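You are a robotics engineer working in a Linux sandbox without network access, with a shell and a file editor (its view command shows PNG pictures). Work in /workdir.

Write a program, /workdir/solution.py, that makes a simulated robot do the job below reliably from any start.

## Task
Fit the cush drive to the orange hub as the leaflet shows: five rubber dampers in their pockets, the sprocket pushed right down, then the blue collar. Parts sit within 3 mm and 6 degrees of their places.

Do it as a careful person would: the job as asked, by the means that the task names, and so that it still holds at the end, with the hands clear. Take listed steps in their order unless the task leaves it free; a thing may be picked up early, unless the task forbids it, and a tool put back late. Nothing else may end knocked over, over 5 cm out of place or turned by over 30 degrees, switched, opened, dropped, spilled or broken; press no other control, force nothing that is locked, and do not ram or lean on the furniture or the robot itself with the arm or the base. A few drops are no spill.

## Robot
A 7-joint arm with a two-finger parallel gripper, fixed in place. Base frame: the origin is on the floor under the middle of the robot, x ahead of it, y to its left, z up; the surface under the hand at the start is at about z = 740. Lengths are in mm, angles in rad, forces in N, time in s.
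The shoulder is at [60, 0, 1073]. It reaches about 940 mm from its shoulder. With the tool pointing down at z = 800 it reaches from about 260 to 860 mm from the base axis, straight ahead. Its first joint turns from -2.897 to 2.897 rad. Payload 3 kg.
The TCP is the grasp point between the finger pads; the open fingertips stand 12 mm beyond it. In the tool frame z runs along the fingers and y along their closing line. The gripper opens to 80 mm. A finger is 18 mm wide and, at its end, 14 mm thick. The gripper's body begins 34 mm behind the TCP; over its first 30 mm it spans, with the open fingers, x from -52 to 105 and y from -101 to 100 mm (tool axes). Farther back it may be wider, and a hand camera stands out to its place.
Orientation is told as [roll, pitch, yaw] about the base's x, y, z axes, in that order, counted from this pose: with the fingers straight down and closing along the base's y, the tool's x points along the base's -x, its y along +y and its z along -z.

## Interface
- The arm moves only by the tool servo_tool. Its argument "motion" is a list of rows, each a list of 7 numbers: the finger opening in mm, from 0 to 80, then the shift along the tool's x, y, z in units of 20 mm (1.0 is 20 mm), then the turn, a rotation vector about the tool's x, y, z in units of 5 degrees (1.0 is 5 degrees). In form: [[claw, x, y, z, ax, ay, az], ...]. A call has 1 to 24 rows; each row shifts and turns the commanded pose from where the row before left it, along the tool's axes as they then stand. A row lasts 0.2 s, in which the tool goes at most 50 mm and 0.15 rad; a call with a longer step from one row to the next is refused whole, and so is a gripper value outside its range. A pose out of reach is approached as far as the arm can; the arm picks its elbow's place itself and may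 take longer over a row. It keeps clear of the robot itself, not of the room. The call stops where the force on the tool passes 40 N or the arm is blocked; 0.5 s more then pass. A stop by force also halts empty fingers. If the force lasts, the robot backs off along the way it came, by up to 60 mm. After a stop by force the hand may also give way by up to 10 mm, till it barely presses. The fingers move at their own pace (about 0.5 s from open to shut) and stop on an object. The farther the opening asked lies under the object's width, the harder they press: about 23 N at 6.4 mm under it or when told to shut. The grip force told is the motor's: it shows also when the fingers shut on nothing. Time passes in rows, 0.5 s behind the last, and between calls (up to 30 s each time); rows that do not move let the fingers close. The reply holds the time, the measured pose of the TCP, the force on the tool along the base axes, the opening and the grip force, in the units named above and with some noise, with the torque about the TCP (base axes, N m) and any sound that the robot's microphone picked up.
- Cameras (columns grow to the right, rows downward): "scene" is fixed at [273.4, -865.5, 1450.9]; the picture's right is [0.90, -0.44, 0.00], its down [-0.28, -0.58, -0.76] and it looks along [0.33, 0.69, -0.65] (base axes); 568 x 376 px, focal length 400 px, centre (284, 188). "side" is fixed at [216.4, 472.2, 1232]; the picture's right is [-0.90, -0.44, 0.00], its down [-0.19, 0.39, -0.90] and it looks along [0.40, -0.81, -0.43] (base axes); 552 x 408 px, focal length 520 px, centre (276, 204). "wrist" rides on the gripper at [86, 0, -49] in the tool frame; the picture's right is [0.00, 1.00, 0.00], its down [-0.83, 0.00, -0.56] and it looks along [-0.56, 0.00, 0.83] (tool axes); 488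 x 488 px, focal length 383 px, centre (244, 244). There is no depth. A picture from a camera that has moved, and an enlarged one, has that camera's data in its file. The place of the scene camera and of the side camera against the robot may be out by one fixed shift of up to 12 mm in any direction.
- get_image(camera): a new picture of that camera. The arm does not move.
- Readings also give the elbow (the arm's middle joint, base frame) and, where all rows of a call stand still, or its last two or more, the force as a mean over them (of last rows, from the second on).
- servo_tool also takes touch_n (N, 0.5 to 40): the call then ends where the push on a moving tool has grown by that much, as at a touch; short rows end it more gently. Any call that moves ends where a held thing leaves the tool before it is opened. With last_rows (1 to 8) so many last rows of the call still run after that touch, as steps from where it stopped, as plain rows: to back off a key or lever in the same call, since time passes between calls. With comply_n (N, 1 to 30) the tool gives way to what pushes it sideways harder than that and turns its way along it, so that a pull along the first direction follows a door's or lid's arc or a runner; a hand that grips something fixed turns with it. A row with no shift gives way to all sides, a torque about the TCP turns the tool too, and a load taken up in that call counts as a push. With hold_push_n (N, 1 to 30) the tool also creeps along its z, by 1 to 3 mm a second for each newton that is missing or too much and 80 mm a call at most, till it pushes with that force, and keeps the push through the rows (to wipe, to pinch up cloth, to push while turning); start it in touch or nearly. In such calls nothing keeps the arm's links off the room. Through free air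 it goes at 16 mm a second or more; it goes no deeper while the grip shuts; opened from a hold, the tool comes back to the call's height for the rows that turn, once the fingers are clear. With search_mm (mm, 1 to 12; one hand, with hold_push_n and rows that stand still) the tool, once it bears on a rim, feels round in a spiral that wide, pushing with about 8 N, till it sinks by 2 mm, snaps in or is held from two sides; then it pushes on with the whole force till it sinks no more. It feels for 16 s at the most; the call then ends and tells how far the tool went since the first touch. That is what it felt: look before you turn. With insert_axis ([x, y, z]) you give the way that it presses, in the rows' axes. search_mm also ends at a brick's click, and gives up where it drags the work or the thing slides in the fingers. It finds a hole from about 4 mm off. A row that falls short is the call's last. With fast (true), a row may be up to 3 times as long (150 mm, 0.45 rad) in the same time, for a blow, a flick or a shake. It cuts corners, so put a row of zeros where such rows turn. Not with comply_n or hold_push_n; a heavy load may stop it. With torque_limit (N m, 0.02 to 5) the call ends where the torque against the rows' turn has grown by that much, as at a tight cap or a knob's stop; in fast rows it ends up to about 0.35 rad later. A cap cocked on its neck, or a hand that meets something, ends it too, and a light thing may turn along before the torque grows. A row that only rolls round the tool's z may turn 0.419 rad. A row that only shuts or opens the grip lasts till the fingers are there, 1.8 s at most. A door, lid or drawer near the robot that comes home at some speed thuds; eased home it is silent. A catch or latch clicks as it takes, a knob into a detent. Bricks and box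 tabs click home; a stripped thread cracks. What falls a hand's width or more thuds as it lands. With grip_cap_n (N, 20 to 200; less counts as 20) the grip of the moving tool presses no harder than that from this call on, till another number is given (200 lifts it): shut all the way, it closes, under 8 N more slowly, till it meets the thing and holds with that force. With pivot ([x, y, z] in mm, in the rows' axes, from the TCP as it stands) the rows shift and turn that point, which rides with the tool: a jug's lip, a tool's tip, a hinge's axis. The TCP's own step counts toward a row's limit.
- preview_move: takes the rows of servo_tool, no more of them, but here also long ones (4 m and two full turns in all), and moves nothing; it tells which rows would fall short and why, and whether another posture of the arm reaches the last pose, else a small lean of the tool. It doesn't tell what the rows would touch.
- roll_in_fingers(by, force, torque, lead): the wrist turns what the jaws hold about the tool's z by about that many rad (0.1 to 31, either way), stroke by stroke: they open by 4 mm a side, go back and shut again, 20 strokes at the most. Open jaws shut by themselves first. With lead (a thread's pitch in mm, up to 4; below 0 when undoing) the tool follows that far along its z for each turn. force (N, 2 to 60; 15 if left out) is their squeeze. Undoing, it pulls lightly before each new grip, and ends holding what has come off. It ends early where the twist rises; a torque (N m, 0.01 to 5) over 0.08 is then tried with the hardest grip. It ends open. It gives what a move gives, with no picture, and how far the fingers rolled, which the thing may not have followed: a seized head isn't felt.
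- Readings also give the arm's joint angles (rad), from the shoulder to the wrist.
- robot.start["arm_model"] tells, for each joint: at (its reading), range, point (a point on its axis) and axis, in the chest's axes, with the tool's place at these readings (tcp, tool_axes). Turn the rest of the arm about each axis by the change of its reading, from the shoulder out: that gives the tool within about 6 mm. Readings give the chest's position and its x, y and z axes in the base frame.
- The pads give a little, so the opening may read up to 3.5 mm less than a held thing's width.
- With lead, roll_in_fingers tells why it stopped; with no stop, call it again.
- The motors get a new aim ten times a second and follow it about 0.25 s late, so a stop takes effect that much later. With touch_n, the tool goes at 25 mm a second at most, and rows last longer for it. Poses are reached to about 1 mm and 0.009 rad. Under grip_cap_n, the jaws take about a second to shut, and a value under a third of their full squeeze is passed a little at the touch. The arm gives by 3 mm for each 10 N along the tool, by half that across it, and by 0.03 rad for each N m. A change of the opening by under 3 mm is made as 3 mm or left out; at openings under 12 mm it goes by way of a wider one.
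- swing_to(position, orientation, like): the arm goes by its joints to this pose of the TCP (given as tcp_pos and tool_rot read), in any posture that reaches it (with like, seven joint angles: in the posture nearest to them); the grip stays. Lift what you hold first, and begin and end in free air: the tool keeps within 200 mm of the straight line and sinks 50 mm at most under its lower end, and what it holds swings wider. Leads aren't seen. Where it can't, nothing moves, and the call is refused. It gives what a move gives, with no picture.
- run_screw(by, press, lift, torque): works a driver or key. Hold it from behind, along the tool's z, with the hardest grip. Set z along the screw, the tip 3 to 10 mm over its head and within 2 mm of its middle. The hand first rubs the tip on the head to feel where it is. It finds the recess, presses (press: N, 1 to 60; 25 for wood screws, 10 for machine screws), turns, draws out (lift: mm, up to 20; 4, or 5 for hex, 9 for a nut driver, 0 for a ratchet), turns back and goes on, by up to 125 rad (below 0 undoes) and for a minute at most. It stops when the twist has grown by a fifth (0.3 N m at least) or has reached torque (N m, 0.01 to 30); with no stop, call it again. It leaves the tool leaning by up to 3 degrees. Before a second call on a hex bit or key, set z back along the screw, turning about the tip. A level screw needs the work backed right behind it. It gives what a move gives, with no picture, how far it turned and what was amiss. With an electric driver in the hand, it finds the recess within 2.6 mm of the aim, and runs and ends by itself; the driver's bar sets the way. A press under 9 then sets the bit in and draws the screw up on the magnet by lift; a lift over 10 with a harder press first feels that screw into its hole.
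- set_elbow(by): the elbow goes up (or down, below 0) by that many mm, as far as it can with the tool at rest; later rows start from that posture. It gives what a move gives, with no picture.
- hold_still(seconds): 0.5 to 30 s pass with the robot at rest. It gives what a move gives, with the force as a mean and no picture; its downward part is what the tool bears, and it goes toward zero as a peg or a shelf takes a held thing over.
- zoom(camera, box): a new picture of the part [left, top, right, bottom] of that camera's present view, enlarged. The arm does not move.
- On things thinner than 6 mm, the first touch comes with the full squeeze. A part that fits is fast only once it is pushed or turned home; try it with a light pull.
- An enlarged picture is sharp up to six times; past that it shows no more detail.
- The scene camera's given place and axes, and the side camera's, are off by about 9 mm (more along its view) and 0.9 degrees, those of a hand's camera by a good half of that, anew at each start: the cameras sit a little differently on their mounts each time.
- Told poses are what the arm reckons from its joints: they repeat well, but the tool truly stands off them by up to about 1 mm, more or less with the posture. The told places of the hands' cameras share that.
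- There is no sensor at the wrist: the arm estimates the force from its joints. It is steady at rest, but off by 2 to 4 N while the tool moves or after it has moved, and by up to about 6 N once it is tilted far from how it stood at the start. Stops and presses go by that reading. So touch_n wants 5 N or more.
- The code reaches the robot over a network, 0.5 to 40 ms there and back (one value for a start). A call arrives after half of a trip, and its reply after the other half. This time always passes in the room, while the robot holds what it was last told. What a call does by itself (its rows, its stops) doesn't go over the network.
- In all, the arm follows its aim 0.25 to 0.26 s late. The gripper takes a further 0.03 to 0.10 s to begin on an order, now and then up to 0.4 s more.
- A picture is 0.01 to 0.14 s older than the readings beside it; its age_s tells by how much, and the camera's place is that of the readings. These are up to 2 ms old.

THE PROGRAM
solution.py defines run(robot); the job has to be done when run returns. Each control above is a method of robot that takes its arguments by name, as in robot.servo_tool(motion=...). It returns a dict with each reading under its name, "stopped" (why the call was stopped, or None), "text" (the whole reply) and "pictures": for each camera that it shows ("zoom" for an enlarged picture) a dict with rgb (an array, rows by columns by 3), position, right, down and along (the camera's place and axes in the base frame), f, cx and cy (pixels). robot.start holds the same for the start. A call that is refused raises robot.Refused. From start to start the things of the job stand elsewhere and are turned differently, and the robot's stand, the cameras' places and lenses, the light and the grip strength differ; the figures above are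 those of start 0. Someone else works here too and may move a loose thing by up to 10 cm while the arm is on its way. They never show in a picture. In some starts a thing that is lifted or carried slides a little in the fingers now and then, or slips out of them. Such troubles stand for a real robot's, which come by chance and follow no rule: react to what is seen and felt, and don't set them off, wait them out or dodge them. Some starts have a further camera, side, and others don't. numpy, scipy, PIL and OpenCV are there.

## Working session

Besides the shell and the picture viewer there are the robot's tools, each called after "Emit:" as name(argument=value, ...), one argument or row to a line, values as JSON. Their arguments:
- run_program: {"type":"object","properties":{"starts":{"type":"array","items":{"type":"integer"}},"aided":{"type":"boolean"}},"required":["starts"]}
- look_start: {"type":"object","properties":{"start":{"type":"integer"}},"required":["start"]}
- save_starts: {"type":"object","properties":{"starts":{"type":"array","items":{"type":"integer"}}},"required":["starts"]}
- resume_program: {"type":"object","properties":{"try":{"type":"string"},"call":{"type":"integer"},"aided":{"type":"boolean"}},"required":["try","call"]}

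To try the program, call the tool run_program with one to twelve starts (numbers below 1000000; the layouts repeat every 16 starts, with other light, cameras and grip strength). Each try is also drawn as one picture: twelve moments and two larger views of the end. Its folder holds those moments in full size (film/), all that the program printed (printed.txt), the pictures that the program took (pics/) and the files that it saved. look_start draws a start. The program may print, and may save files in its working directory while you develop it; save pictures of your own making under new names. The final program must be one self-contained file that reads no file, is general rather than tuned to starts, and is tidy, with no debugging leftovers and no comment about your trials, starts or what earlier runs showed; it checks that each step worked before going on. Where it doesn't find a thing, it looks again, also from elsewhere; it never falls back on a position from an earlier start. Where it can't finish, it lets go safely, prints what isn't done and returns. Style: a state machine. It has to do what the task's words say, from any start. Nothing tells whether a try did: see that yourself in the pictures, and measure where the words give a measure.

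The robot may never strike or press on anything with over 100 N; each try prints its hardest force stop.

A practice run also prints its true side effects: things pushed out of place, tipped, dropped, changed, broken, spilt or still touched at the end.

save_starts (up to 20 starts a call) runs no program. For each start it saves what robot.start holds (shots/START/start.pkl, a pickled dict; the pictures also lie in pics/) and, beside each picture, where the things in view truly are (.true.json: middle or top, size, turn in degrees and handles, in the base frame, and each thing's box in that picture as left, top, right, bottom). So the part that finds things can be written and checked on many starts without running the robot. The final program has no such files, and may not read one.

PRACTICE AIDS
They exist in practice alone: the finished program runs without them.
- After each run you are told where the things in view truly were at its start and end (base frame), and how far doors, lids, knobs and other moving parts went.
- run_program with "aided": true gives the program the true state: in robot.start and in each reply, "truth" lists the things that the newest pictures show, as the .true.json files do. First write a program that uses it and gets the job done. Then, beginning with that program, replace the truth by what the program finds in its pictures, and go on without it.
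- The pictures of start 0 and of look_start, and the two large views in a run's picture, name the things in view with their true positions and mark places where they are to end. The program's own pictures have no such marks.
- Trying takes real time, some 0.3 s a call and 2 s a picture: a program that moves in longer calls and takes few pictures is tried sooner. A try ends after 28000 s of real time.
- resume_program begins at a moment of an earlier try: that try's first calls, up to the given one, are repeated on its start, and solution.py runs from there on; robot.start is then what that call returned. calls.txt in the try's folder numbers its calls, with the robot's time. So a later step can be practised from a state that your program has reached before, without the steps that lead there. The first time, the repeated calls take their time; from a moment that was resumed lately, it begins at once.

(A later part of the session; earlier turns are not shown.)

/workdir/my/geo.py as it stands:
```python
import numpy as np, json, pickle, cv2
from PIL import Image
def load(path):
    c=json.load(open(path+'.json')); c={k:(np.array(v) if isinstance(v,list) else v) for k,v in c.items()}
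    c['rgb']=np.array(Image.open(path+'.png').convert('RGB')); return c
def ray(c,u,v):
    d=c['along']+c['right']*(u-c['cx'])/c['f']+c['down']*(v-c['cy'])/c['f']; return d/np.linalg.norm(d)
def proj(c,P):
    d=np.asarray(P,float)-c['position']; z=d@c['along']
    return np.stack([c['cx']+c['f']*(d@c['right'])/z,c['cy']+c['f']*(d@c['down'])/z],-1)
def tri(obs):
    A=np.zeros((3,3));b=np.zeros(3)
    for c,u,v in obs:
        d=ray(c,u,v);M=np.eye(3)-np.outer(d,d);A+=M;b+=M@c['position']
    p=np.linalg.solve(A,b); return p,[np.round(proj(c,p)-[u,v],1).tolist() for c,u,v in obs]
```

View /workdir/my/a.png

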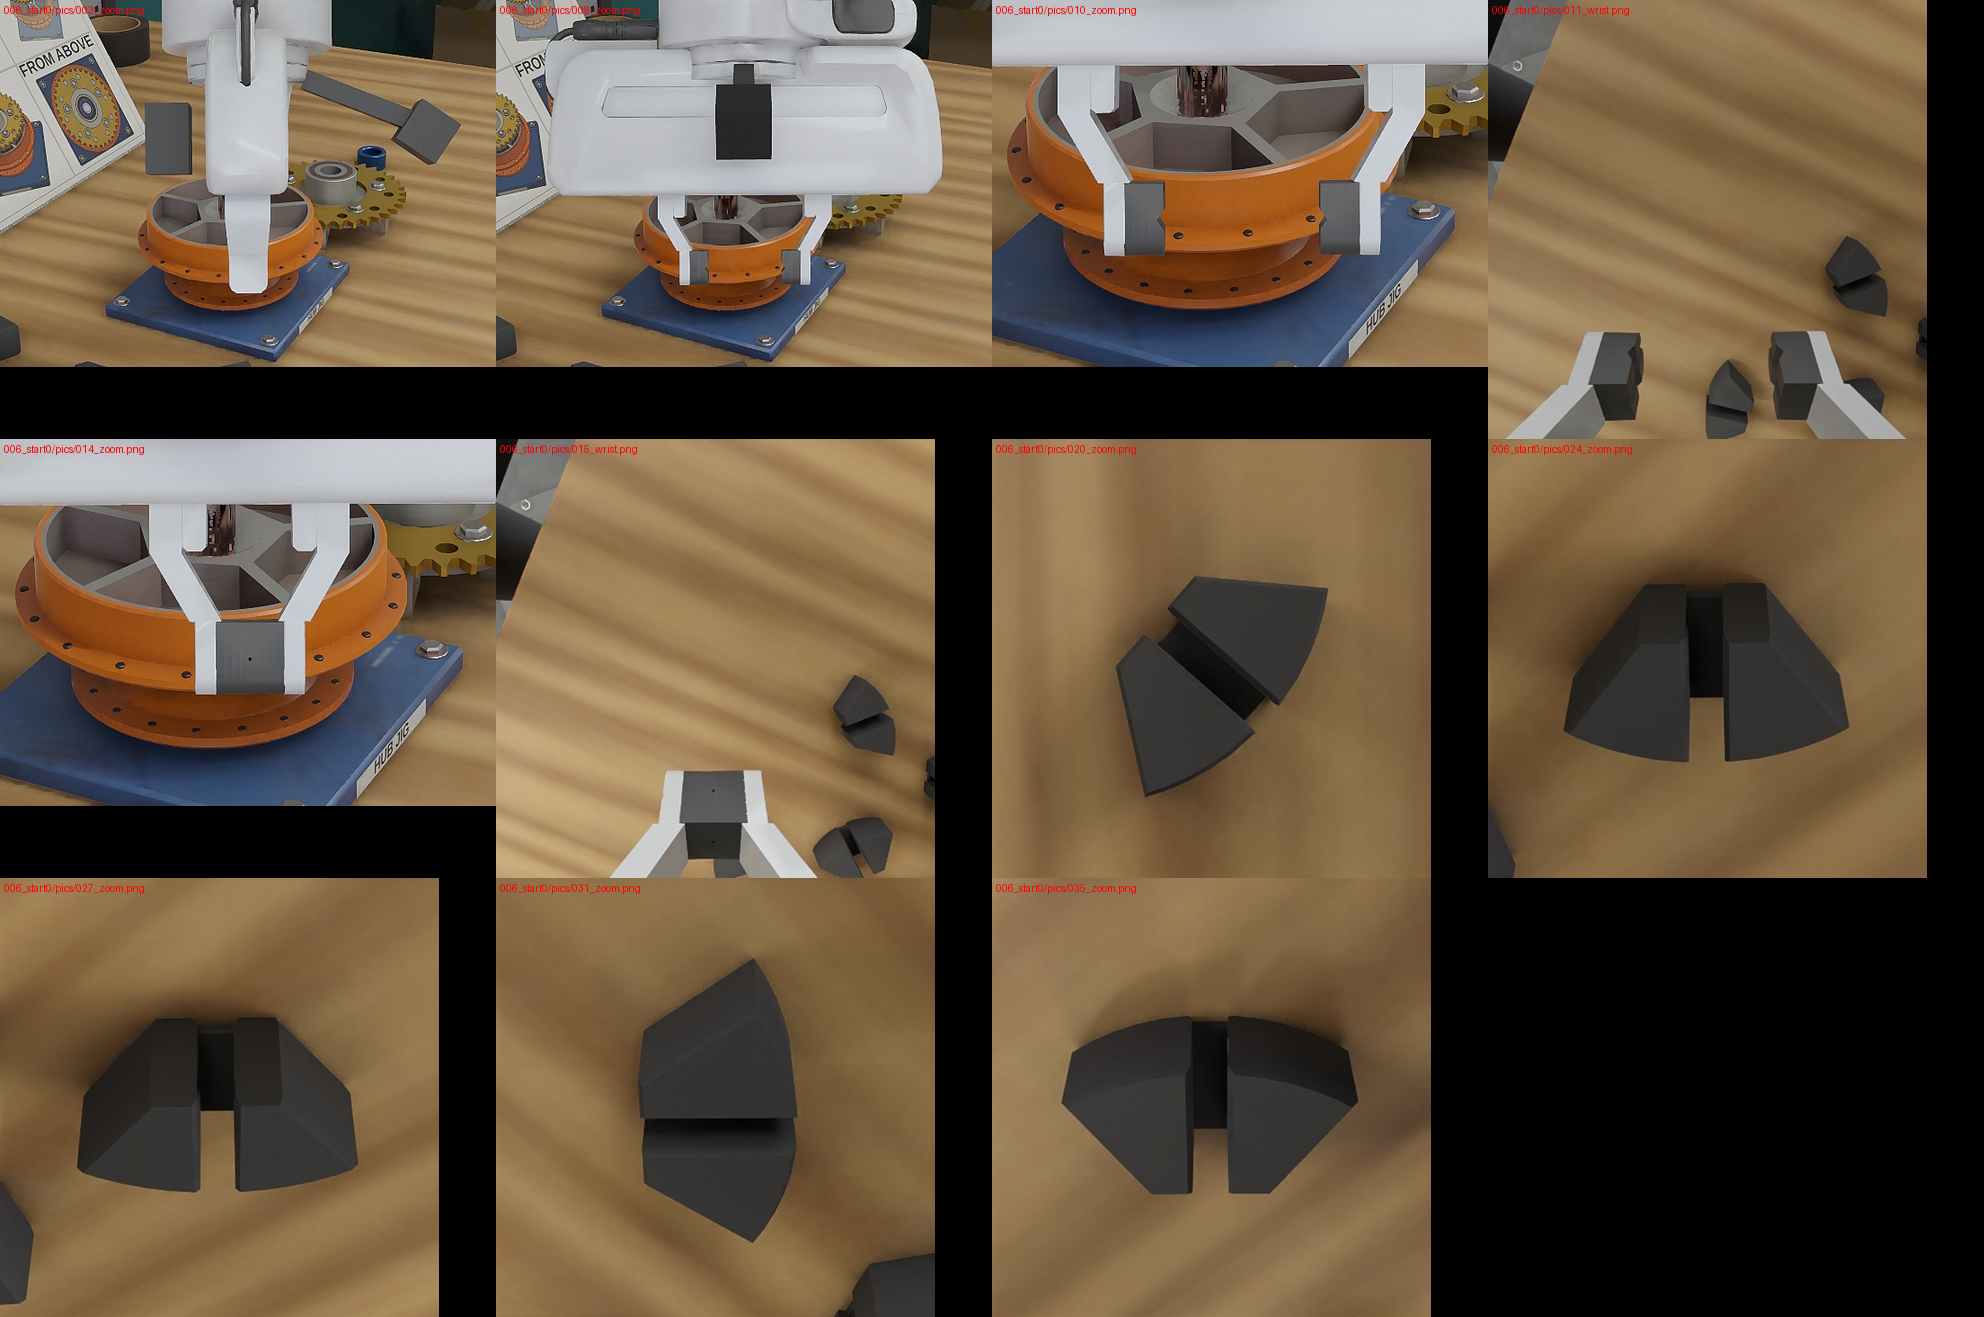

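```bash
cd /workdir/my; cat >> geo.py <<'EOF'
from scipy.spatial.transform import Rotation as Rot
R0=np.diag([-1.,1,-1])
def rot(rpy): return Rot.from_euler('xyz',rpy).as_matrix()@R0
def rectify(c,O,ex,ey,xr,yr,s,grid=10):
    xs=np.arange(xr[0],xr[1],1/s); ys=np.arange(yr[0],yr[1],1/s)
    X,Y=np.meshgrid(xs,ys); P=np.array(O)+X[...,None]*np.array(ex)+Y[...,None]*np.array(ey)
    uv=proj(c,P).astype(np.float32)-0.5
    im=cv2.remap(np.ascontiguousarray(c['rgb']),uv[...,0],uv[...,1],cv2.INTER_CUBIC)
    if grid:
        ov=im.copy()
        for x in range(int(np.ceil(xr[0]/grid))*grid,int(xr[1]),grid):
            u=int((x-xr[0])*s); cv2.line(ov,(u,0),(u,im.shape[0]),(0,255,255) if x else (255,0,0),1); cv2.putText(im,str(x),(u+1,10),0,0.33,(255,255,0));cv2.putText(ov,str(x),(u+1,10),0,0.33,(255,255,0))
        for y in range(int(np.ceil(yr[0]/grid))*grid,int(yr[1]),grid):
            v=int((y-yr[0])*s); cv2.line(ov,(0,v),(im.shape[1],v),(0,255,255) if y else (255,0,0),1); cv2.putText(im,str(y),(1,v-1),0,0.33,(255,255,0));cv2.putText(ov,str(y),(1,v-1),0,0.33,(255,255,0))
        im=cv2.addWeighted(im,0.65,ov,0.35,0)
    return im
def hcat(ims):
    h=max(i.shape[0] for i in ims); return np.hstack([np.pad(i,((0,h-i.shape[0]),(0,4),(0,0))) for i in ims])
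def vcat(ims):
    w=max(i.shape[1] for i in ims); return np.vstack([np.pad(i,((0,4),(0,w-i.shape[1]),(0,0))) for i in ims])
def save(im,f): Image.fromarray(im).save(f)
EOF
python3 -c "
from geo import *
L=pickle.load(open('../runs/006_start0/log.pkl','rb'))
def pc(r): return list(r['pictures'].values())[0]
r=L[0];R=rot(r['tool_rot']);p=np.array(r['tcp_pos'])
a=rectify(pc(r),p,R[:,0],R[:,2],(-70,120),(-110,25),4)
r=L[2];R=rot(r['tool_rot']);p=np.array(r['tcp_pos'])
b=rectify(pc(r),p+R[:,0]*9,R[:,1],R[:,2],(-55,55),(-50,25),7)
D=[r for r in L if r.get('tag','').startswith('dam')]
t=np.radians(48);ex=np.array([np.cos(t),np.sin(t),0]);ey=np.array([np.sin(t),-np.cos(t),0])
g=lambda im:(255*(np.clip(im/140.,0,1))).astype(np.uint8)
ds=[]
for r in (D[0],D[1],D[4]):
    c=dict(pc(r)); c['rgb']=g(c['rgb']); ds.append(rectify(c,[562,58,767],ex,ey,(-30,30),(-42,42),8))
save(vcat([hcat([a,b]),hcat(ds)]),'a.png')
"
```

```text
(no output)
```

View /workdir/my/a.png

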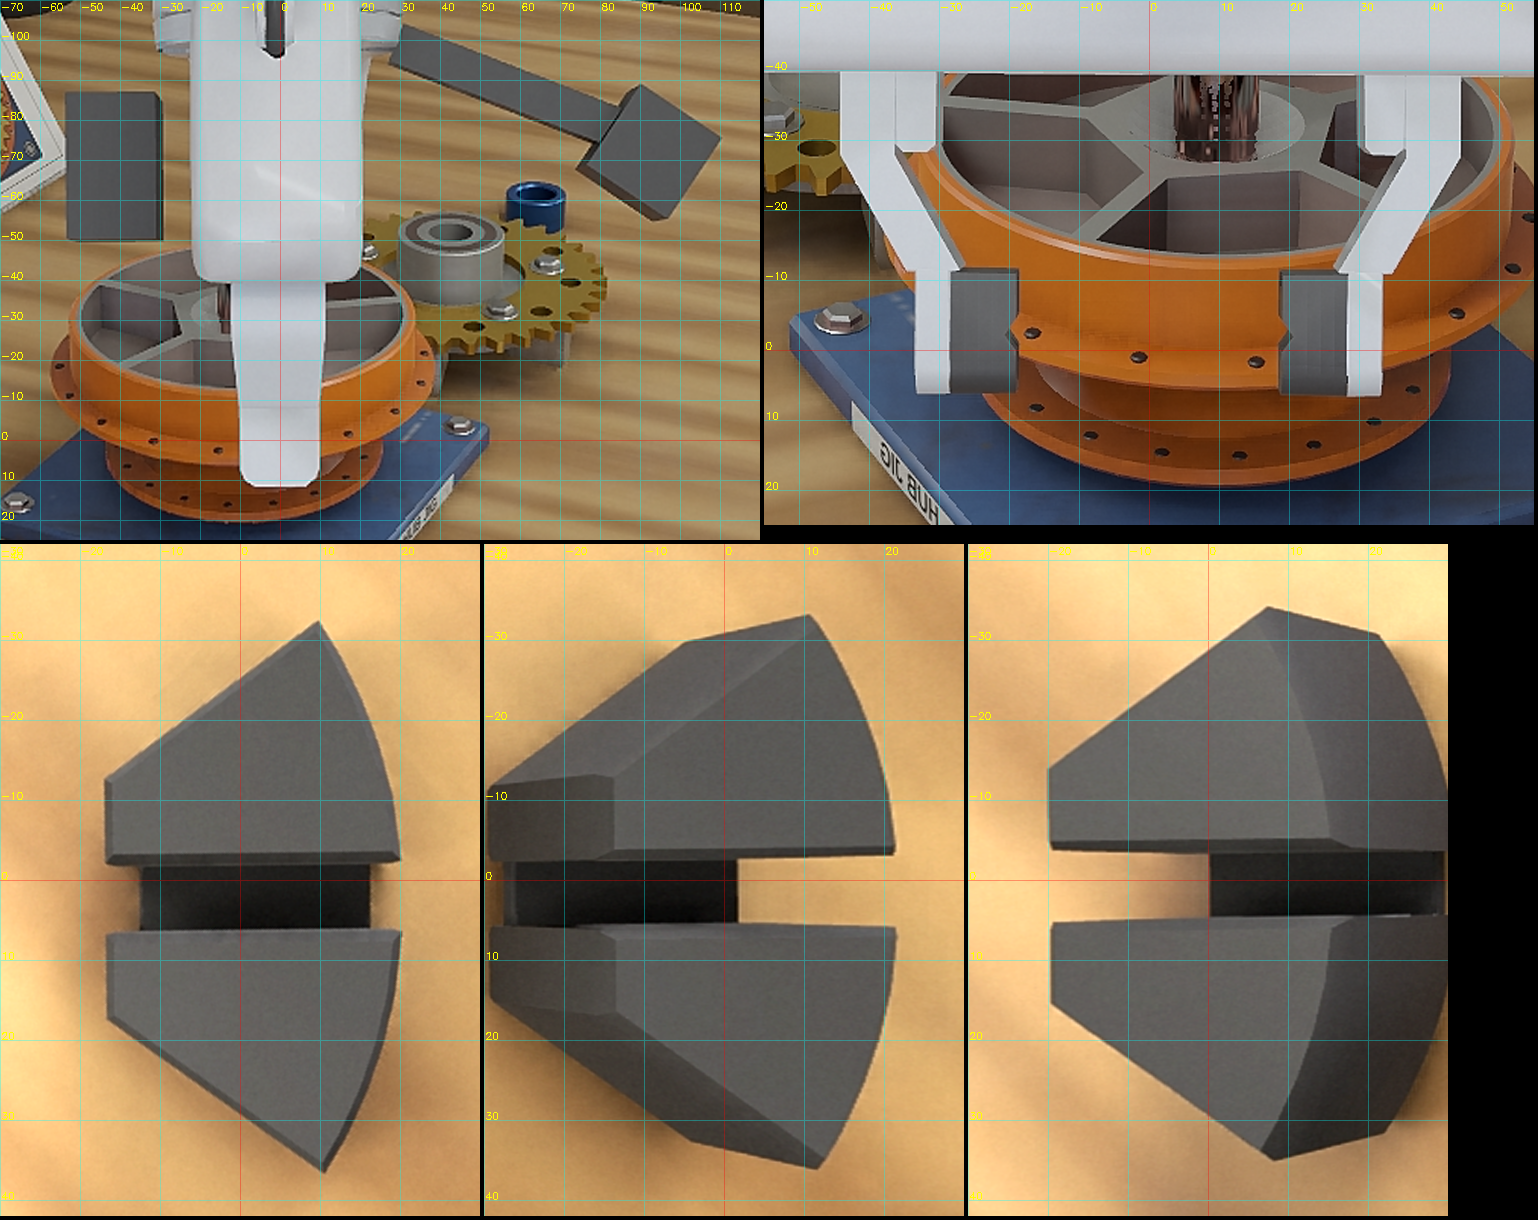

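```bash
cd /workdir/my; cat > fit0.py <<'EOF'
from geo import *
from scipy.optimize import least_squares
from scipy.ndimage import map_coordinates, gaussian_filter
def pc(r): return list(r['pictures'].values())[0]
def corrected(c,k):
    A=np.stack([c['right'],c['down'],c['along']],1); U,_,V=np.linalg.svd(A); A=U@V
    B=A@Rot.from_rotvec(k[3:6]).as_matrix()
    d=dict(c); d.update(position=c['position']+A@k[:3],right=B[:,0],down=B[:,1],along=B[:,2]); return d
def search(img,uv,n,w):
    s=np.arange(-w-1,w+1.01,0.5)
    P=uv[:,None,:]+s[None,:,None]*n[:,None,:]-0.5
    t=np.stack([-n[:,1],n[:,0]],1)
    prof=0
    for o in (-1.5,0,1.5):
        Q=P+o*t[:,None,:]
        prof=prof+np.stack([map_coordinates(img[...,c],[Q[...,1],Q[...,0]],order=1,mode='nearest') for c in range(3)],-1)/3
    g=np.linalg.norm(prof[:,2:]-prof[:,:-2],axis=-1); s=s[1:-1]
    i=np.clip(g.argmax(1),1,len(s)-2); r=np.arange(len(uv))
    a,b,c=g[r,i-1],g[r,i],g[r,i+1]
    off=s[i]+0.5*np.clip(0.5*(a-c)/(a-2*b+c-1e-9),-1,1)
    return off,b
def hubmodel(q):
    rin,rout,flat,rib=q; P=[];T=[]
    for k in range(5):
        a=np.radians(36+72*k); M=Rot.from_euler('z',a).as_matrix(); p=[];t=[]
        for b in np.radians(np.linspace(-29,29,12)): p.append([rin*np.cos(b),rin*np.sin(b),0]);t.append([-np.sin(b),np.cos(b),0])
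        for b in np.radians(np.linspace(-33,33,12)): p.append([rout*np.cos(b),rout*np.sin(b),0]);t.append([-np.sin(b),np.cos(b),0])
        for y in np.linspace(-12,12,6): p.append([flat,y,0]);t.append([0,1,0])
        for s in (-1,1):
            e=np.array([np.cos(np.radians(36)),s*np.sin(np.radians(36)),0]); n=np.array([e[1]*s,-e[0]*s,0])
            for r in np.linspace(36,62,7): p.append(r*e+rib*n);t.append(e)
        P.append(np.array(p)@M.T);T.append(np.array(t)@M.T)
    return np.vstack(P),np.vstack(T)
def place(P,pose): return P@Rot.from_euler('z',pose[3]).as_matrix().T+pose[:3]
if __name__=='__main__':
    L=pickle.load(open('../runs/005_start0/log.pkl','rb'))
    C=[pc(r) for r in L if r.get('tag','').startswith('hub') and r['tag'].endswith('z')]
    I=[gaussian_filter(c['rgb'].astype(float),(0.7,0.7,0)) for c in C]
    x=np.array([591.3,-250.5,825.3,0, 66,68.3,27,3, 0,0,0,0,0,0.])
    for w in (5,4,3,2,2):
        obs=[]
        for c,img in zip(C,I):
            cc=corrected(c,x[8:]);P,T=hubmodel(x[4:8]);a=proj(cc,place(P,x[:4]));b=proj(cc,place(P+T*.1,x[:4]))
            t=b-a;t/=np.linalg.norm(t,axis=1)[:,None];n=np.stack([t[:,1],-t[:,0]],1)
            off,g=search(img,a,n,w); obs.append((a+off[:,None]*n,n,g>6))
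        def res(x):
            P,T=hubmodel(x[4:8]);W=place(P,x[:4])
            return np.concatenate([(((proj(corrected(c,x[8:]),W)-o)*n).sum(1))[m] for c,(o,n,m) in zip(C,obs)]+[x[8:11]/20,x[11:]/0.05])
        s=least_squares(res,x,loss='cauchy',f_scale=0.7,x_scale=[1,1,1,.01,1,1,1,1,1,1,1,.005,.005,.005]);x=s.x
        print(np.round(x,4).tolist(),np.median(abs(s.fun)))
    for c,(o,n,m) in zip(C,obs):
        P,T=hubmodel(x[4:8])
        f=lambda p:(((proj(corrected(c,x[8:]),place(P,p))-o)*n).sum(1))[m]
        s=least_squares(f,x[:4],loss='cauchy',f_scale=0.5,x_scale=[1,1,1,.01]); print(np.round(s.x-x[:4],3),np.median(abs(s.fun)))
    np.save('k0.npy',x)
    ims=[rectify(corrected(C[i],x[8:]),x[:3]+[0,0,dz],[0,1,0],[1,0,0],(-85,85),(-85,85),3.6) for i,dz in ((0,0),(3,-20),(1,-20))]
    save(hcat(ims),'a.png')
EOF
python3 fit0.py
```

```text
[590.3664, -250.0367, 824.0609, 0.0015, 62.3034, 66.7966, 25.3026, 2.956, 0.9632, -0.1365, 8.4846, 0.0064, -0.0023, 0.0022] 0.5005004555183605
[590.1582, -249.9495, 823.8859, 0.0015, 61.6056, 66.2245, 25.0539, 2.9254, 0.6842, -0.0815, 10.8549, 0.007, -0.001, 0.0023] 0.2792978948499099
[590.105, -249.919, 823.893, 0.0024, 61.4552, 66.057, 25.0007, 2.9179, 0.7539, -0.3049, 11.4617, 0.006, -0.0013, 0.0014] 0.21910580838558807
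[590.0669, -249.9273, 823.8751, 0.0013, 61.3723, 65.9483, 24.9667, 2.9095, 0.7575, -0.2426, 11.788, 0.0063, -0.0013, 0.0024] 0.21962684715008216
[590.02, -249.924, 823.8611, 0.0004, 61.239, 65.8007, 24.9127, 2.9009, 0.8116, -0.2133, 12.3168, 0.0064, -0.0015, 0.0033] 0.22705349387300622
[-0.031 -0.015  0.056  0.   ] 0.13404544359242143
[ 0.147 -0.038  0.308 -0.   ] 0.1533244303579296
[-0.036  0.001  0.022  0.   ] 0.14014392539829856
[-0.032 -0.01   0.102  0.001] 0.17047047520329056
[-0.206 -0.048 -0.478 -0.001] 0.17133934605217746
```

View /workdir/my/a.png

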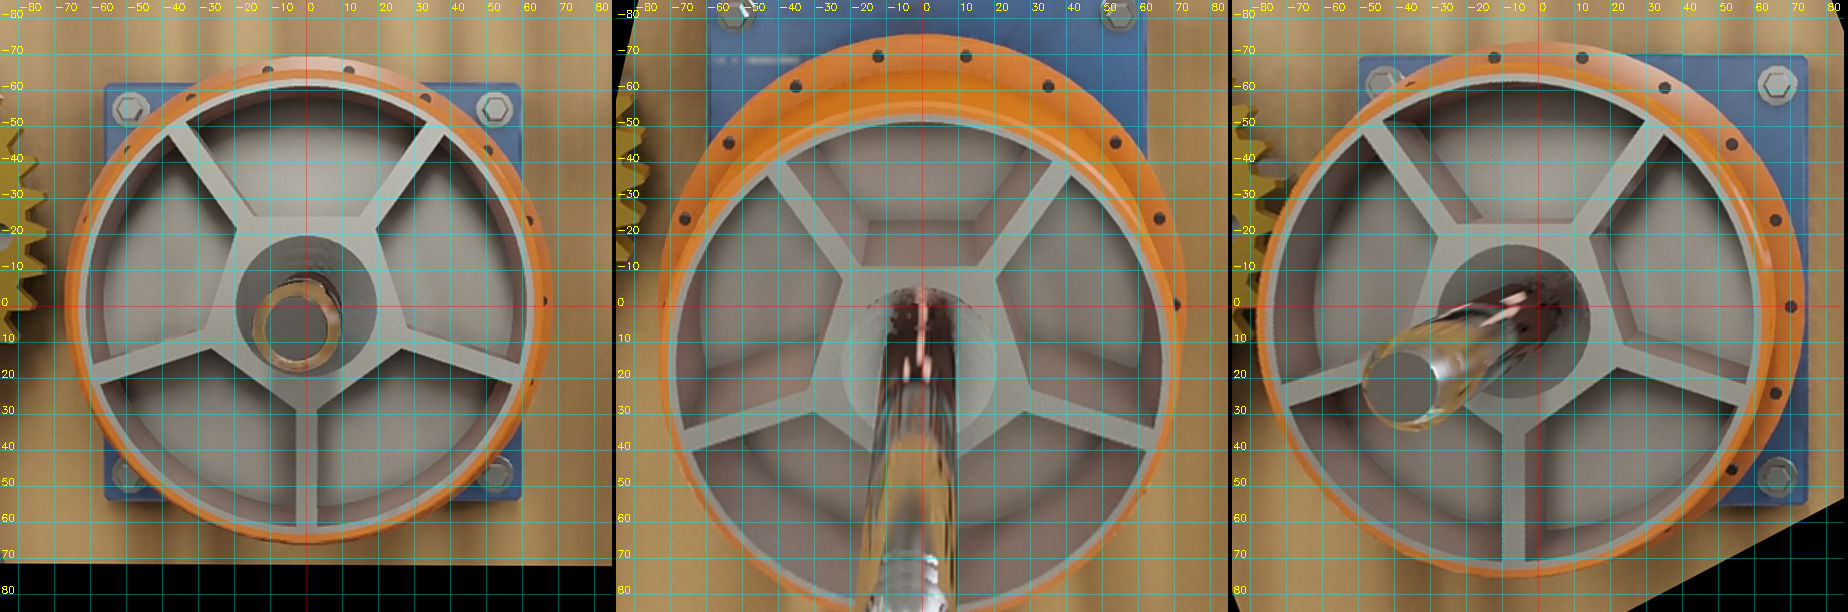

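```bash
cd /workdir/my; python3 - <<'EOF'
s=open('fit0.py').read()
s=s.replace("    I=[gauss","    C+=[load('../runs/003_start0/pics/'+n) for n in ('012_wrist','014_wrist')]\n    I=[gauss")
s=s.replace("x=np.array([591.3,-250.5,825.3,0, 66,68.3,27,3, 0,0,0,0,0,0.])","x=np.array([590,-250,824,0, 63.5,65.7,26,3, 0.7,0,4,0.006,-0.0015,0.002])")
s=s.replace("for w in (5,4,3,2,2):","for w in (5,4,3,3,2,2,2):")
s=s.replace("(((0,0),(3,-20),(1,-20))","((0,0),(3,-20),(1,-20))").replace("((0,0),(3,-20),(1,-20))","((0,0),(3,-22),(6,-22))")
open('fit0.py','w').write(s)
EOF
python3 fit0.py
```

```text
[591.3124, -250.4921, 824.4376, -0.0017, 65.254, 67.3906, 26.5365, 3.1011, 0.9615, -0.0257, -3.9308, 0.0073, -0.0021, 0.0054] 0.17282831966351894
[591.3557, -250.4869, 824.4354, -0.0015, 65.254, 67.2778, 26.5327, 3.0951, 0.9856, 0.1138, -3.8891, 0.0078, -0.0022, 0.0052] 0.22005366848236152
[591.3189, -250.4875, 824.477, -0.0014, 65.2574, 67.4034, 26.5405, 3.0964, 0.9436, 0.0071, -3.9809, 0.0074, -0.002, 0.0051] 0.15543317723796737
[591.3115, -250.4825, 824.4714, -0.0015, 65.2501, 67.3991, 26.5406, 3.0959, 0.9535, 0.0016, -3.9613, 0.0073, -0.002, 0.0052] 0.14573728224510418
[591.3015, -250.5036, 824.4788, -0.0025, 65.2534, 67.4213, 26.541, 3.0937, 0.9535, 0.0274, -3.9873, 0.0075, -0.002, 0.006] 0.12274633030506911
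[591.3006, -250.5037, 824.4719, -0.0025, 65.2551, 67.4229, 26.5403, 3.0938, 0.9541, 0.0115, -3.9872, 0.0074, -0.002, 0.006] 0.12383207944857902
[591.3005, -250.5039, 824.4731, -0.0025, 65.2545, 67.4223, 26.54, 3.0937, 0.9537, 0.0145, -3.986, 0.0074, -0.002, 0.006] 0.1235999619140238
[-0.041 -0.038  0.052  0.   ] 0.07687394748784529
[ 0.127  0.006  0.332 -0.   ] 0.0680693591272988
[-0.069 -0.036  0.017  0.   ] 0.07914804888485583
[-0.005  0.001  0.006  0.   ] 0.06703183704773774
[-0.239  0.036 -0.406 -0.001] 0.1090222187895718
[ 0.052  0.048  0.053 -0.   ] 0.07956986378442132
[ 0.031 -0.004 -0.046 -0.   ] 0.06438057090882747
```

```bash
cd /workdir/my; cat > m1.py <<'EOF'
from fit0 import *
x=np.load('k0.npy');k=x[8:]
L=pickle.load(open('../runs/005_start0/log.pkl','rb'))
T={r['tag']:corrected(pc(r),k) for r in L if 'tag' in r}
L=pickle.load(open('../runs/006_start0/log.pkl','rb'))
D={r['tag']:corrected(pc(r),k) for r in L if r.get('tag','').startswith('dam')}
if __name__=='__main__':
    H=x[:3]
    a=rectify(T['hub3z'],H+[-26.54,0,0],[0,1,0],[0,0,-1],(-25,25),(-8,32),10,5)
    b=rectify(T['hub3z'],H,[0,1,0],[0,0,-1],(-25,25),(-90,10),5,5)
    # sprocket: plane through the axis, facing the camera
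    S=np.array([567,-418,740.]); t=1.2; e=np.array([-np.sin(t),np.cos(t),0]); f=np.array([np.cos(t),np.sin(t),0])
    c=rectify(T['spr1z'],S,e,[0,0,-1],(-80,80),(-75,20),5,5)
    print(tri([(T['hub0z'],215.5,314),(T['hub1z'],296,364),(T['hub2z'],173,318),(T['hub3z'],221,421)]))
    print('bore',tri([(T['spr0z'],243,248),(T['spr1z'],246,312),(T['spr2z'],241,310)]))
    d=rectify(T['spr0z'],S+[0,0,56],[0,1,0],[1,0,0],(-40,40),(-40,40),7,5)
    e_=rectify(T['spr0z'],S+[0,0,34],[0,1,0],[1,0,0],(-80,80),(-80,80),4,10)
    g=rectify(T['spr1z'],S-f*61,e,[0,0,-1],(-25,25),(-40,8),10,5)
    save(vcat([hcat([a,b,c]),hcat([d,e_,g])]),'a.png')
EOF
python3 m1.py
```

```text
(array([ 590.96246015, -250.61090444,  890.03493254]), [[0.4, 1.8], [-1.7, -0.8], [0.3, -0.5], [-0.1, 0.7]])
bore (array([ 568.07236319, -418.53673098,  795.99471576]), [[-0.8, 0.6], [0.3, 0.1], [0.7, -0.1]])
```

View /workdir/my/a.png

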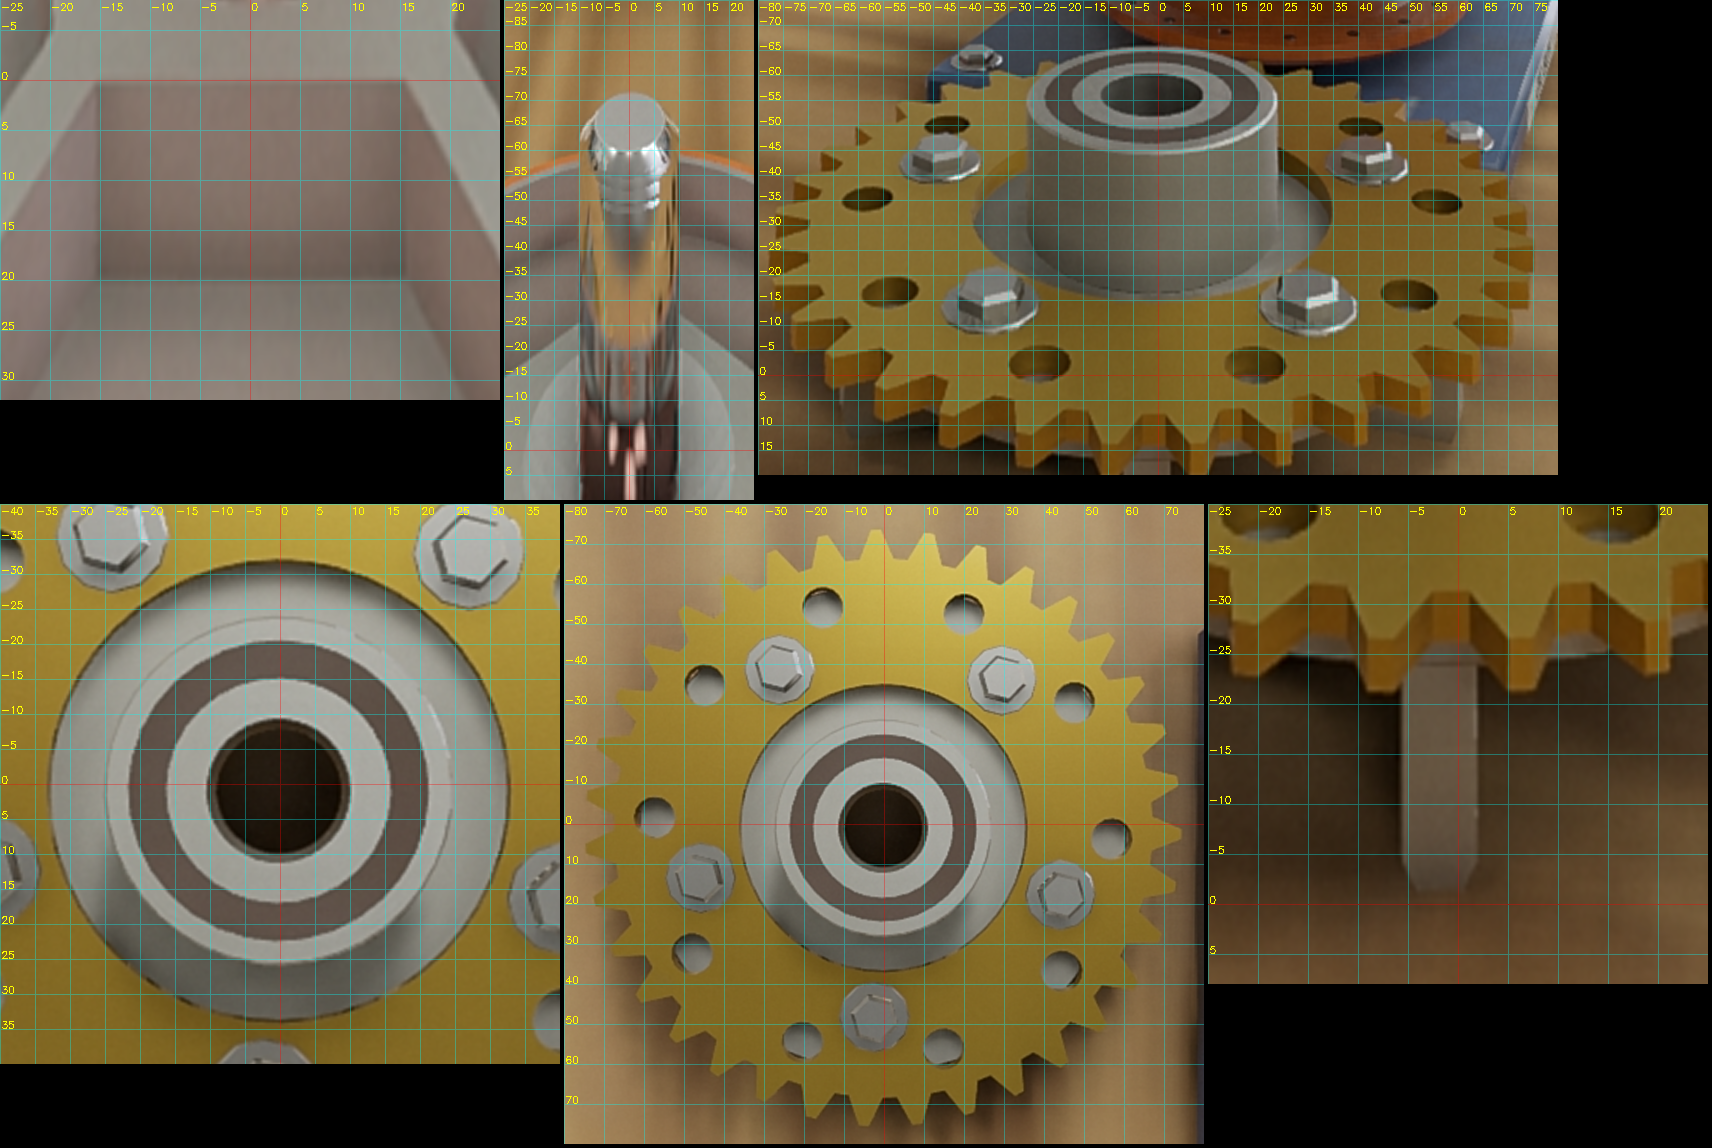

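```bash
cd /workdir/my; cat > m2.py <<'EOF'
from m1 import *
def ring(q,inset,slot):
    rin,rout,side=q[0]+inset,q[1]-inset,q[2]+inset
    c,s=np.cos(np.radians(36)),np.sin(np.radians(36))
    y1=(rin*s-side)/c; a1=np.radians(36)-np.arcsin(side/rout); a0=np.arcsin(slot/rout)
    return [[rin,slot],[rin,y1]]+[[rout*np.cos(a),rout*np.sin(a)] for a in np.linspace(a1,a0,6)]
def lobes(q):
    rin,rout,side,slot,cb,hb,ct,ht,sb,st=q
    V=[]
    for z,i,sl in ((0,cb,slot+sb),(hb,0,slot),(28-ht,0,slot),(28,ct,slot+st)):
        V+=[[x-46,y,z] for x,y in ring(q,i,sl)]
    V=np.array(V); return [V,V*[1,-1,1]]
def samples(c,pose,q):
    Ls=lobes(q); web=np.array([[x,y,z] for x in(-16,16) for y in(-5,5) for z in(0,3)],float)
    UV=[proj(c,place(V,pose)).astype(np.float32) for V in Ls+[web]]
    Hs=[cv2.convexHull(u,returnPoints=False)[:,0] for u in UV]; out=[]
    for i in range(2):
        h=Hs[i]
        for a,b in zip(h,np.roll(h,-1)):
            d=UV[i][b]-UV[i][a]; l=np.hypot(*d); m=int(round(l/4))
            for t in (np.arange(m)+.5)/max(m,1):
                p=UV[i][a]+t*d
                if all(cv2.pointPolygonTest(UV[j][Hs[j]],(float(p[0]),float(p[1])),True)<-4 for j in range(3) if j!=i):
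                    out.append((i,a,b,t,d[1]/l,-d[0]/l))
    return np.array(out)
def pts(S,q):
    V=np.array(lobes(q)); i,a,b=S[:,:3].astype(int).T; t=S[:,3:4]; return V[i,a]*(1-t)+V[i,b]*t
C=list(D.values()); I=[gaussian_filter(c['rgb'].astype(float),(0.7,0.7,0)) for c in C]
x=np.array([562.5,58,740,np.radians(48), 27.2,64.5,3.7,4.2,1.5,5,1.2,2,0.3,1.0]+[0]*15)
for w in (8,6,4,3,3,2,2,2):
    obs=[]
    for j,(c,img) in enumerate(zip(C,I)):
        pose=x[:4]+np.r_[x[14+3*j:17+3*j],0]
        S=samples(c,pose,x[4:14]); a=proj(c,place(pts(S,x[4:14]),pose)); n=S[:,4:6]
        off,g=search(img,a,n,w); obs.append((S,a+off[:,None]*n,n,g>4))
    def res(x):
        return np.concatenate([((proj(c,place(pts(S,x[4:14]),x[:4]+np.r_[x[14+3*j:17+3*j],0]))-o)*n).sum(1)[m] for j,(c,(S,o,n,m)) in enumerate(zip(C,obs))]+[x[14:]*2,[(x[4]+x[5]-91.8)*5]])
    s=least_squares(res,x,loss='cauchy',f_scale=0.7);x=s.x
    print(np.round(x[:14],2).tolist(),np.median(abs(s.fun)))
print(np.round(x[14:],2))
ims=[]
for j,(c,(S,o,n,m)) in enumerate(zip(C,obs)):
    if j not in(0,2,3): continue
    im=cv2.resize((255*np.clip(c['rgb']/140.,0,1)).astype(np.uint8)[70:420,70:420],None,fx=1.7,fy=1.7,interpolation=cv2.INTER_CUBIC)
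    for p in proj(c,place(pts(S,x[4:14]),x[:4]+np.r_[x[14+3*j:17+3*j],0])): cv2.circle(im,tuple(np.round((p-70)*1.7-.5).astype(int)),1,(0,255,0),-1)
    for V in lobes(x[4:14]):
        for p in proj(c,place(V,x[:4])): cv2.circle(im,tuple(np.round((p-70)*1.7-.5).astype(int)),1,(255,0,0),-1)
    ims.append(im)
save(hcat(ims),'a.png'); print(np.round(lobes(x[4:14])[0][8:16],1))
EOF
python3 m2.py
```

```text
[563.34, 58.14, 740.53, 0.84, 27.0, 64.87, 3.53, 4.52, 1.22, 3.03, 1.19, 2.01, 1.45, 1.26] 0.097267336943863
[563.33, 58.12, 740.57, 0.84, 27.01, 64.89, 3.54, 4.52, 1.2, 2.97, 1.23, 2.04, 1.25, 1.38] 0.08105142593657572
[563.34, 58.12, 740.56, 0.84, 27.0, 64.89, 3.54, 4.52, 1.2, 2.97, 1.22, 2.04, 1.2, 1.41] 0.07943524990700887
[563.34, 58.12, 740.56, 0.84, 27.0, 64.89, 3.54, 4.52, 1.2, 2.97, 1.22, 2.04, 1.21, 1.42] 0.07838550601860159
[563.34, 58.12, 740.56, 0.84, 27.0, 64.89, 3.54, 4.52, 1.2, 2.97, 1.22, 2.04, 1.21, 1.42] 0.07818763080447963
[563.34, 58.12, 740.56, 0.84, 27.0, 64.89, 3.54, 4.52, 1.2, 2.97, 1.22, 2.04, 1.21, 1.42] 0.07821517345076694
[563.34, 58.12, 740.56, 0.84, 27.0, 64.89, 3.54, 4.52, 1.2, 2.97, 1.22, 2.04, 1.21, 1.42] 0.07821279971690251
[563.34, 58.12, 740.56, 0.84, 27.0, 64.89, 3.54, 4.52, 1.2, 2.97, 1.22, 2.04, 1.21, 1.42] 0.07821547069408635
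[-0.46  0.18  0.19  0.15 -0.2  -0.06  0.09 -0.05 -0.04 -0.09  0.07  0.12
  0.04 -0.01 -0.24]
[[-19.    4.5   3. ]
 [-19.   15.2   3. ]
 [  8.5  35.2   3. ]
 [ 11.8  29.6   3. ]
 [ 14.4  23.6   3. ]
 [ 16.5  17.4   3. ]
 [ 17.9  11.    3. ]
 [ 18.7   4.5   3. ]]/workdir/my/m2.py:5: RuntimeWarning: invalid value encountered in arcsin
  y1=(rin*s-side)/c; a1=np.radians(36)-np.arcsin(side/rout); a0=np.arcsin(slot/rout)
```

View /workdir/my/a.png

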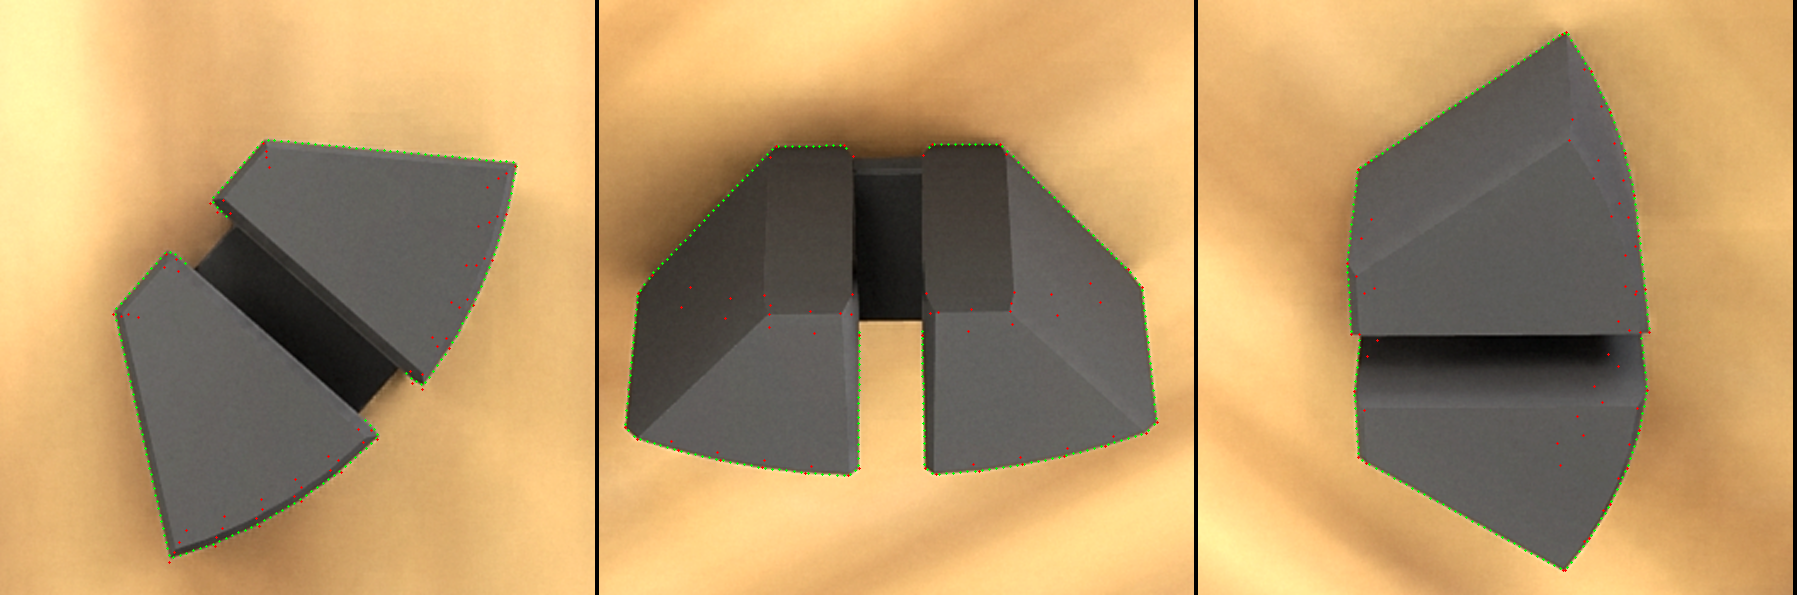

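```bash
cd /workdir; cat > solution.py <<'EOF'
import numpy as np, pickle
from scipy.spatial.transform import Rotation as Rot
R0=np.diag([-1.,1,-1])
def rot(rpy): return Rot.from_euler('xyz',rpy).as_matrix()@R0
def rz(a): return Rot.from_euler('z',a).as_matrix()
def run(robot):
    log=[]; st={'r':robot.start,'g':80}
    def show(tag):
        r=st['r']; print(tag,r['t'],r['tcp_pos'],r['tool_rot'],'F',r['contact_force'],'o',r['opening'],r['gripper_force'],r['stopped'],[k for k in r['text'].split('\n') if 'sound' in k or 'heard' in k], list(r.get('pictures',{})))
    def move(p,rpy,step=45,g=None,tag='',**kw):
        r=st['r']; p0=np.array(r['tcp_pos']); e0=np.array(r['tool_rot']); p=np.array(p,float); e=np.array(rpy,float)
        if g is not None: st['g']=g
        e0[2]+=2*np.pi*np.round((st.get('yaw',0)-e0[2])/2/np.pi); st['yaw']=e[2]
        n=int(max(1,np.ceil(np.linalg.norm(p-p0)/step),np.ceil(np.linalg.norm(e-e0)/0.14))); rows=[]
        for i in range(n):
            Ra=rot(e0+(e-e0)*i/n); Rb=rot(e0+(e-e0)*(i+1)/n)
            rows.append([st['g'],*(Ra.T@(p-p0)/n/20),*(Rot.from_matrix(Ra.T@Rb).as_rotvec()/np.radians(5))])
        for i in range(0,n,24): st['r']=robot.servo_tool(motion=np.array(rows[i:i+24]).tolist(),**kw)
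        show(tag+' '+str(np.round(p,1).tolist())+str(np.round(e,3).tolist()))
    def grip(g):
        st['g']=g; st['r']=robot.servo_tool(motion=[[g,0,0,0,0,0,0]]); show('grip')
    def look(tag):
        r=dict(st['r']); r.update(robot.get_image(camera='wrist')); r['tag']=tag; log.append(r)
        print('   ',[(t['centre'],t['yaw'],t['tilt']) for t in r['truth'] if t['centre'][2]>770] if isinstance(r['truth'],list) else r['truth'])
    def side(): robot.zoom(camera='side',box=[200,130,335,250])
    H=np.array([591.3,-250.5,824.5]); T=np.radians(10)
    for (x,y,a),pk in (((563.3,58.1,0.84),np.radians(180)),((665.2,41,np.radians(25)),np.radians(108))):
        G=np.array([x,y,740.5])+rz(a)@[8.5+0.8,0,29]; yaw=a-np.pi if a-np.pi>-2 else a+np.pi
        if yaw>3.6: yaw-=2*np.pi
        move([G[0],G[1],960],[0,0,st.get('yaw',0)],g=80)
        move([G[0],G[1],960],[0,-T,yaw]); move(G+[0,0,70],[0,-T,yaw]); look('hover')
        move(G,[0,-T,yaw],step=20,tag='down'); grip(0); look('held')
        move(G+[0,0,170],[0,-T,yaw],step=30,tag='up'); look('lifted')
        P=H+rz(pk)@[54.5+0.8,0,9]; yaw=pk-np.pi
        move(P+[0,0,110],[0,-T,yaw]); move(P+[0,0,26],[0,-T,yaw],step=25,tag='over'); look('over'); side()
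        move(P+[0,0,26],[0,-T,yaw],tag='fine')
        move(P+[0,0,12.5],[0,-T,yaw],step=3,touch_n=8,tag='in'); look('in')
        grip(80); look('released'); side()
        move(P+[0,0,35],[0,-T,yaw],step=25); grip(14)
        Q=H+rz(pk)@[50,0,22]
        move(Q+[0,0,18],[0,-T,yaw]); move(Q+[0,0,-12],[0,-T,yaw],step=3,touch_n=6,tag='touch'); 
        move(Q+[0,0,-12],[0,-T,yaw],step=3,touch_n=20,tag='press'); side()
        move(Q+[0,0,110],[0,-T,yaw],step=30); look('done')
    pickle.dump(log,open('log.pkl','wb'))
EOF
```

```text
(no output)
```

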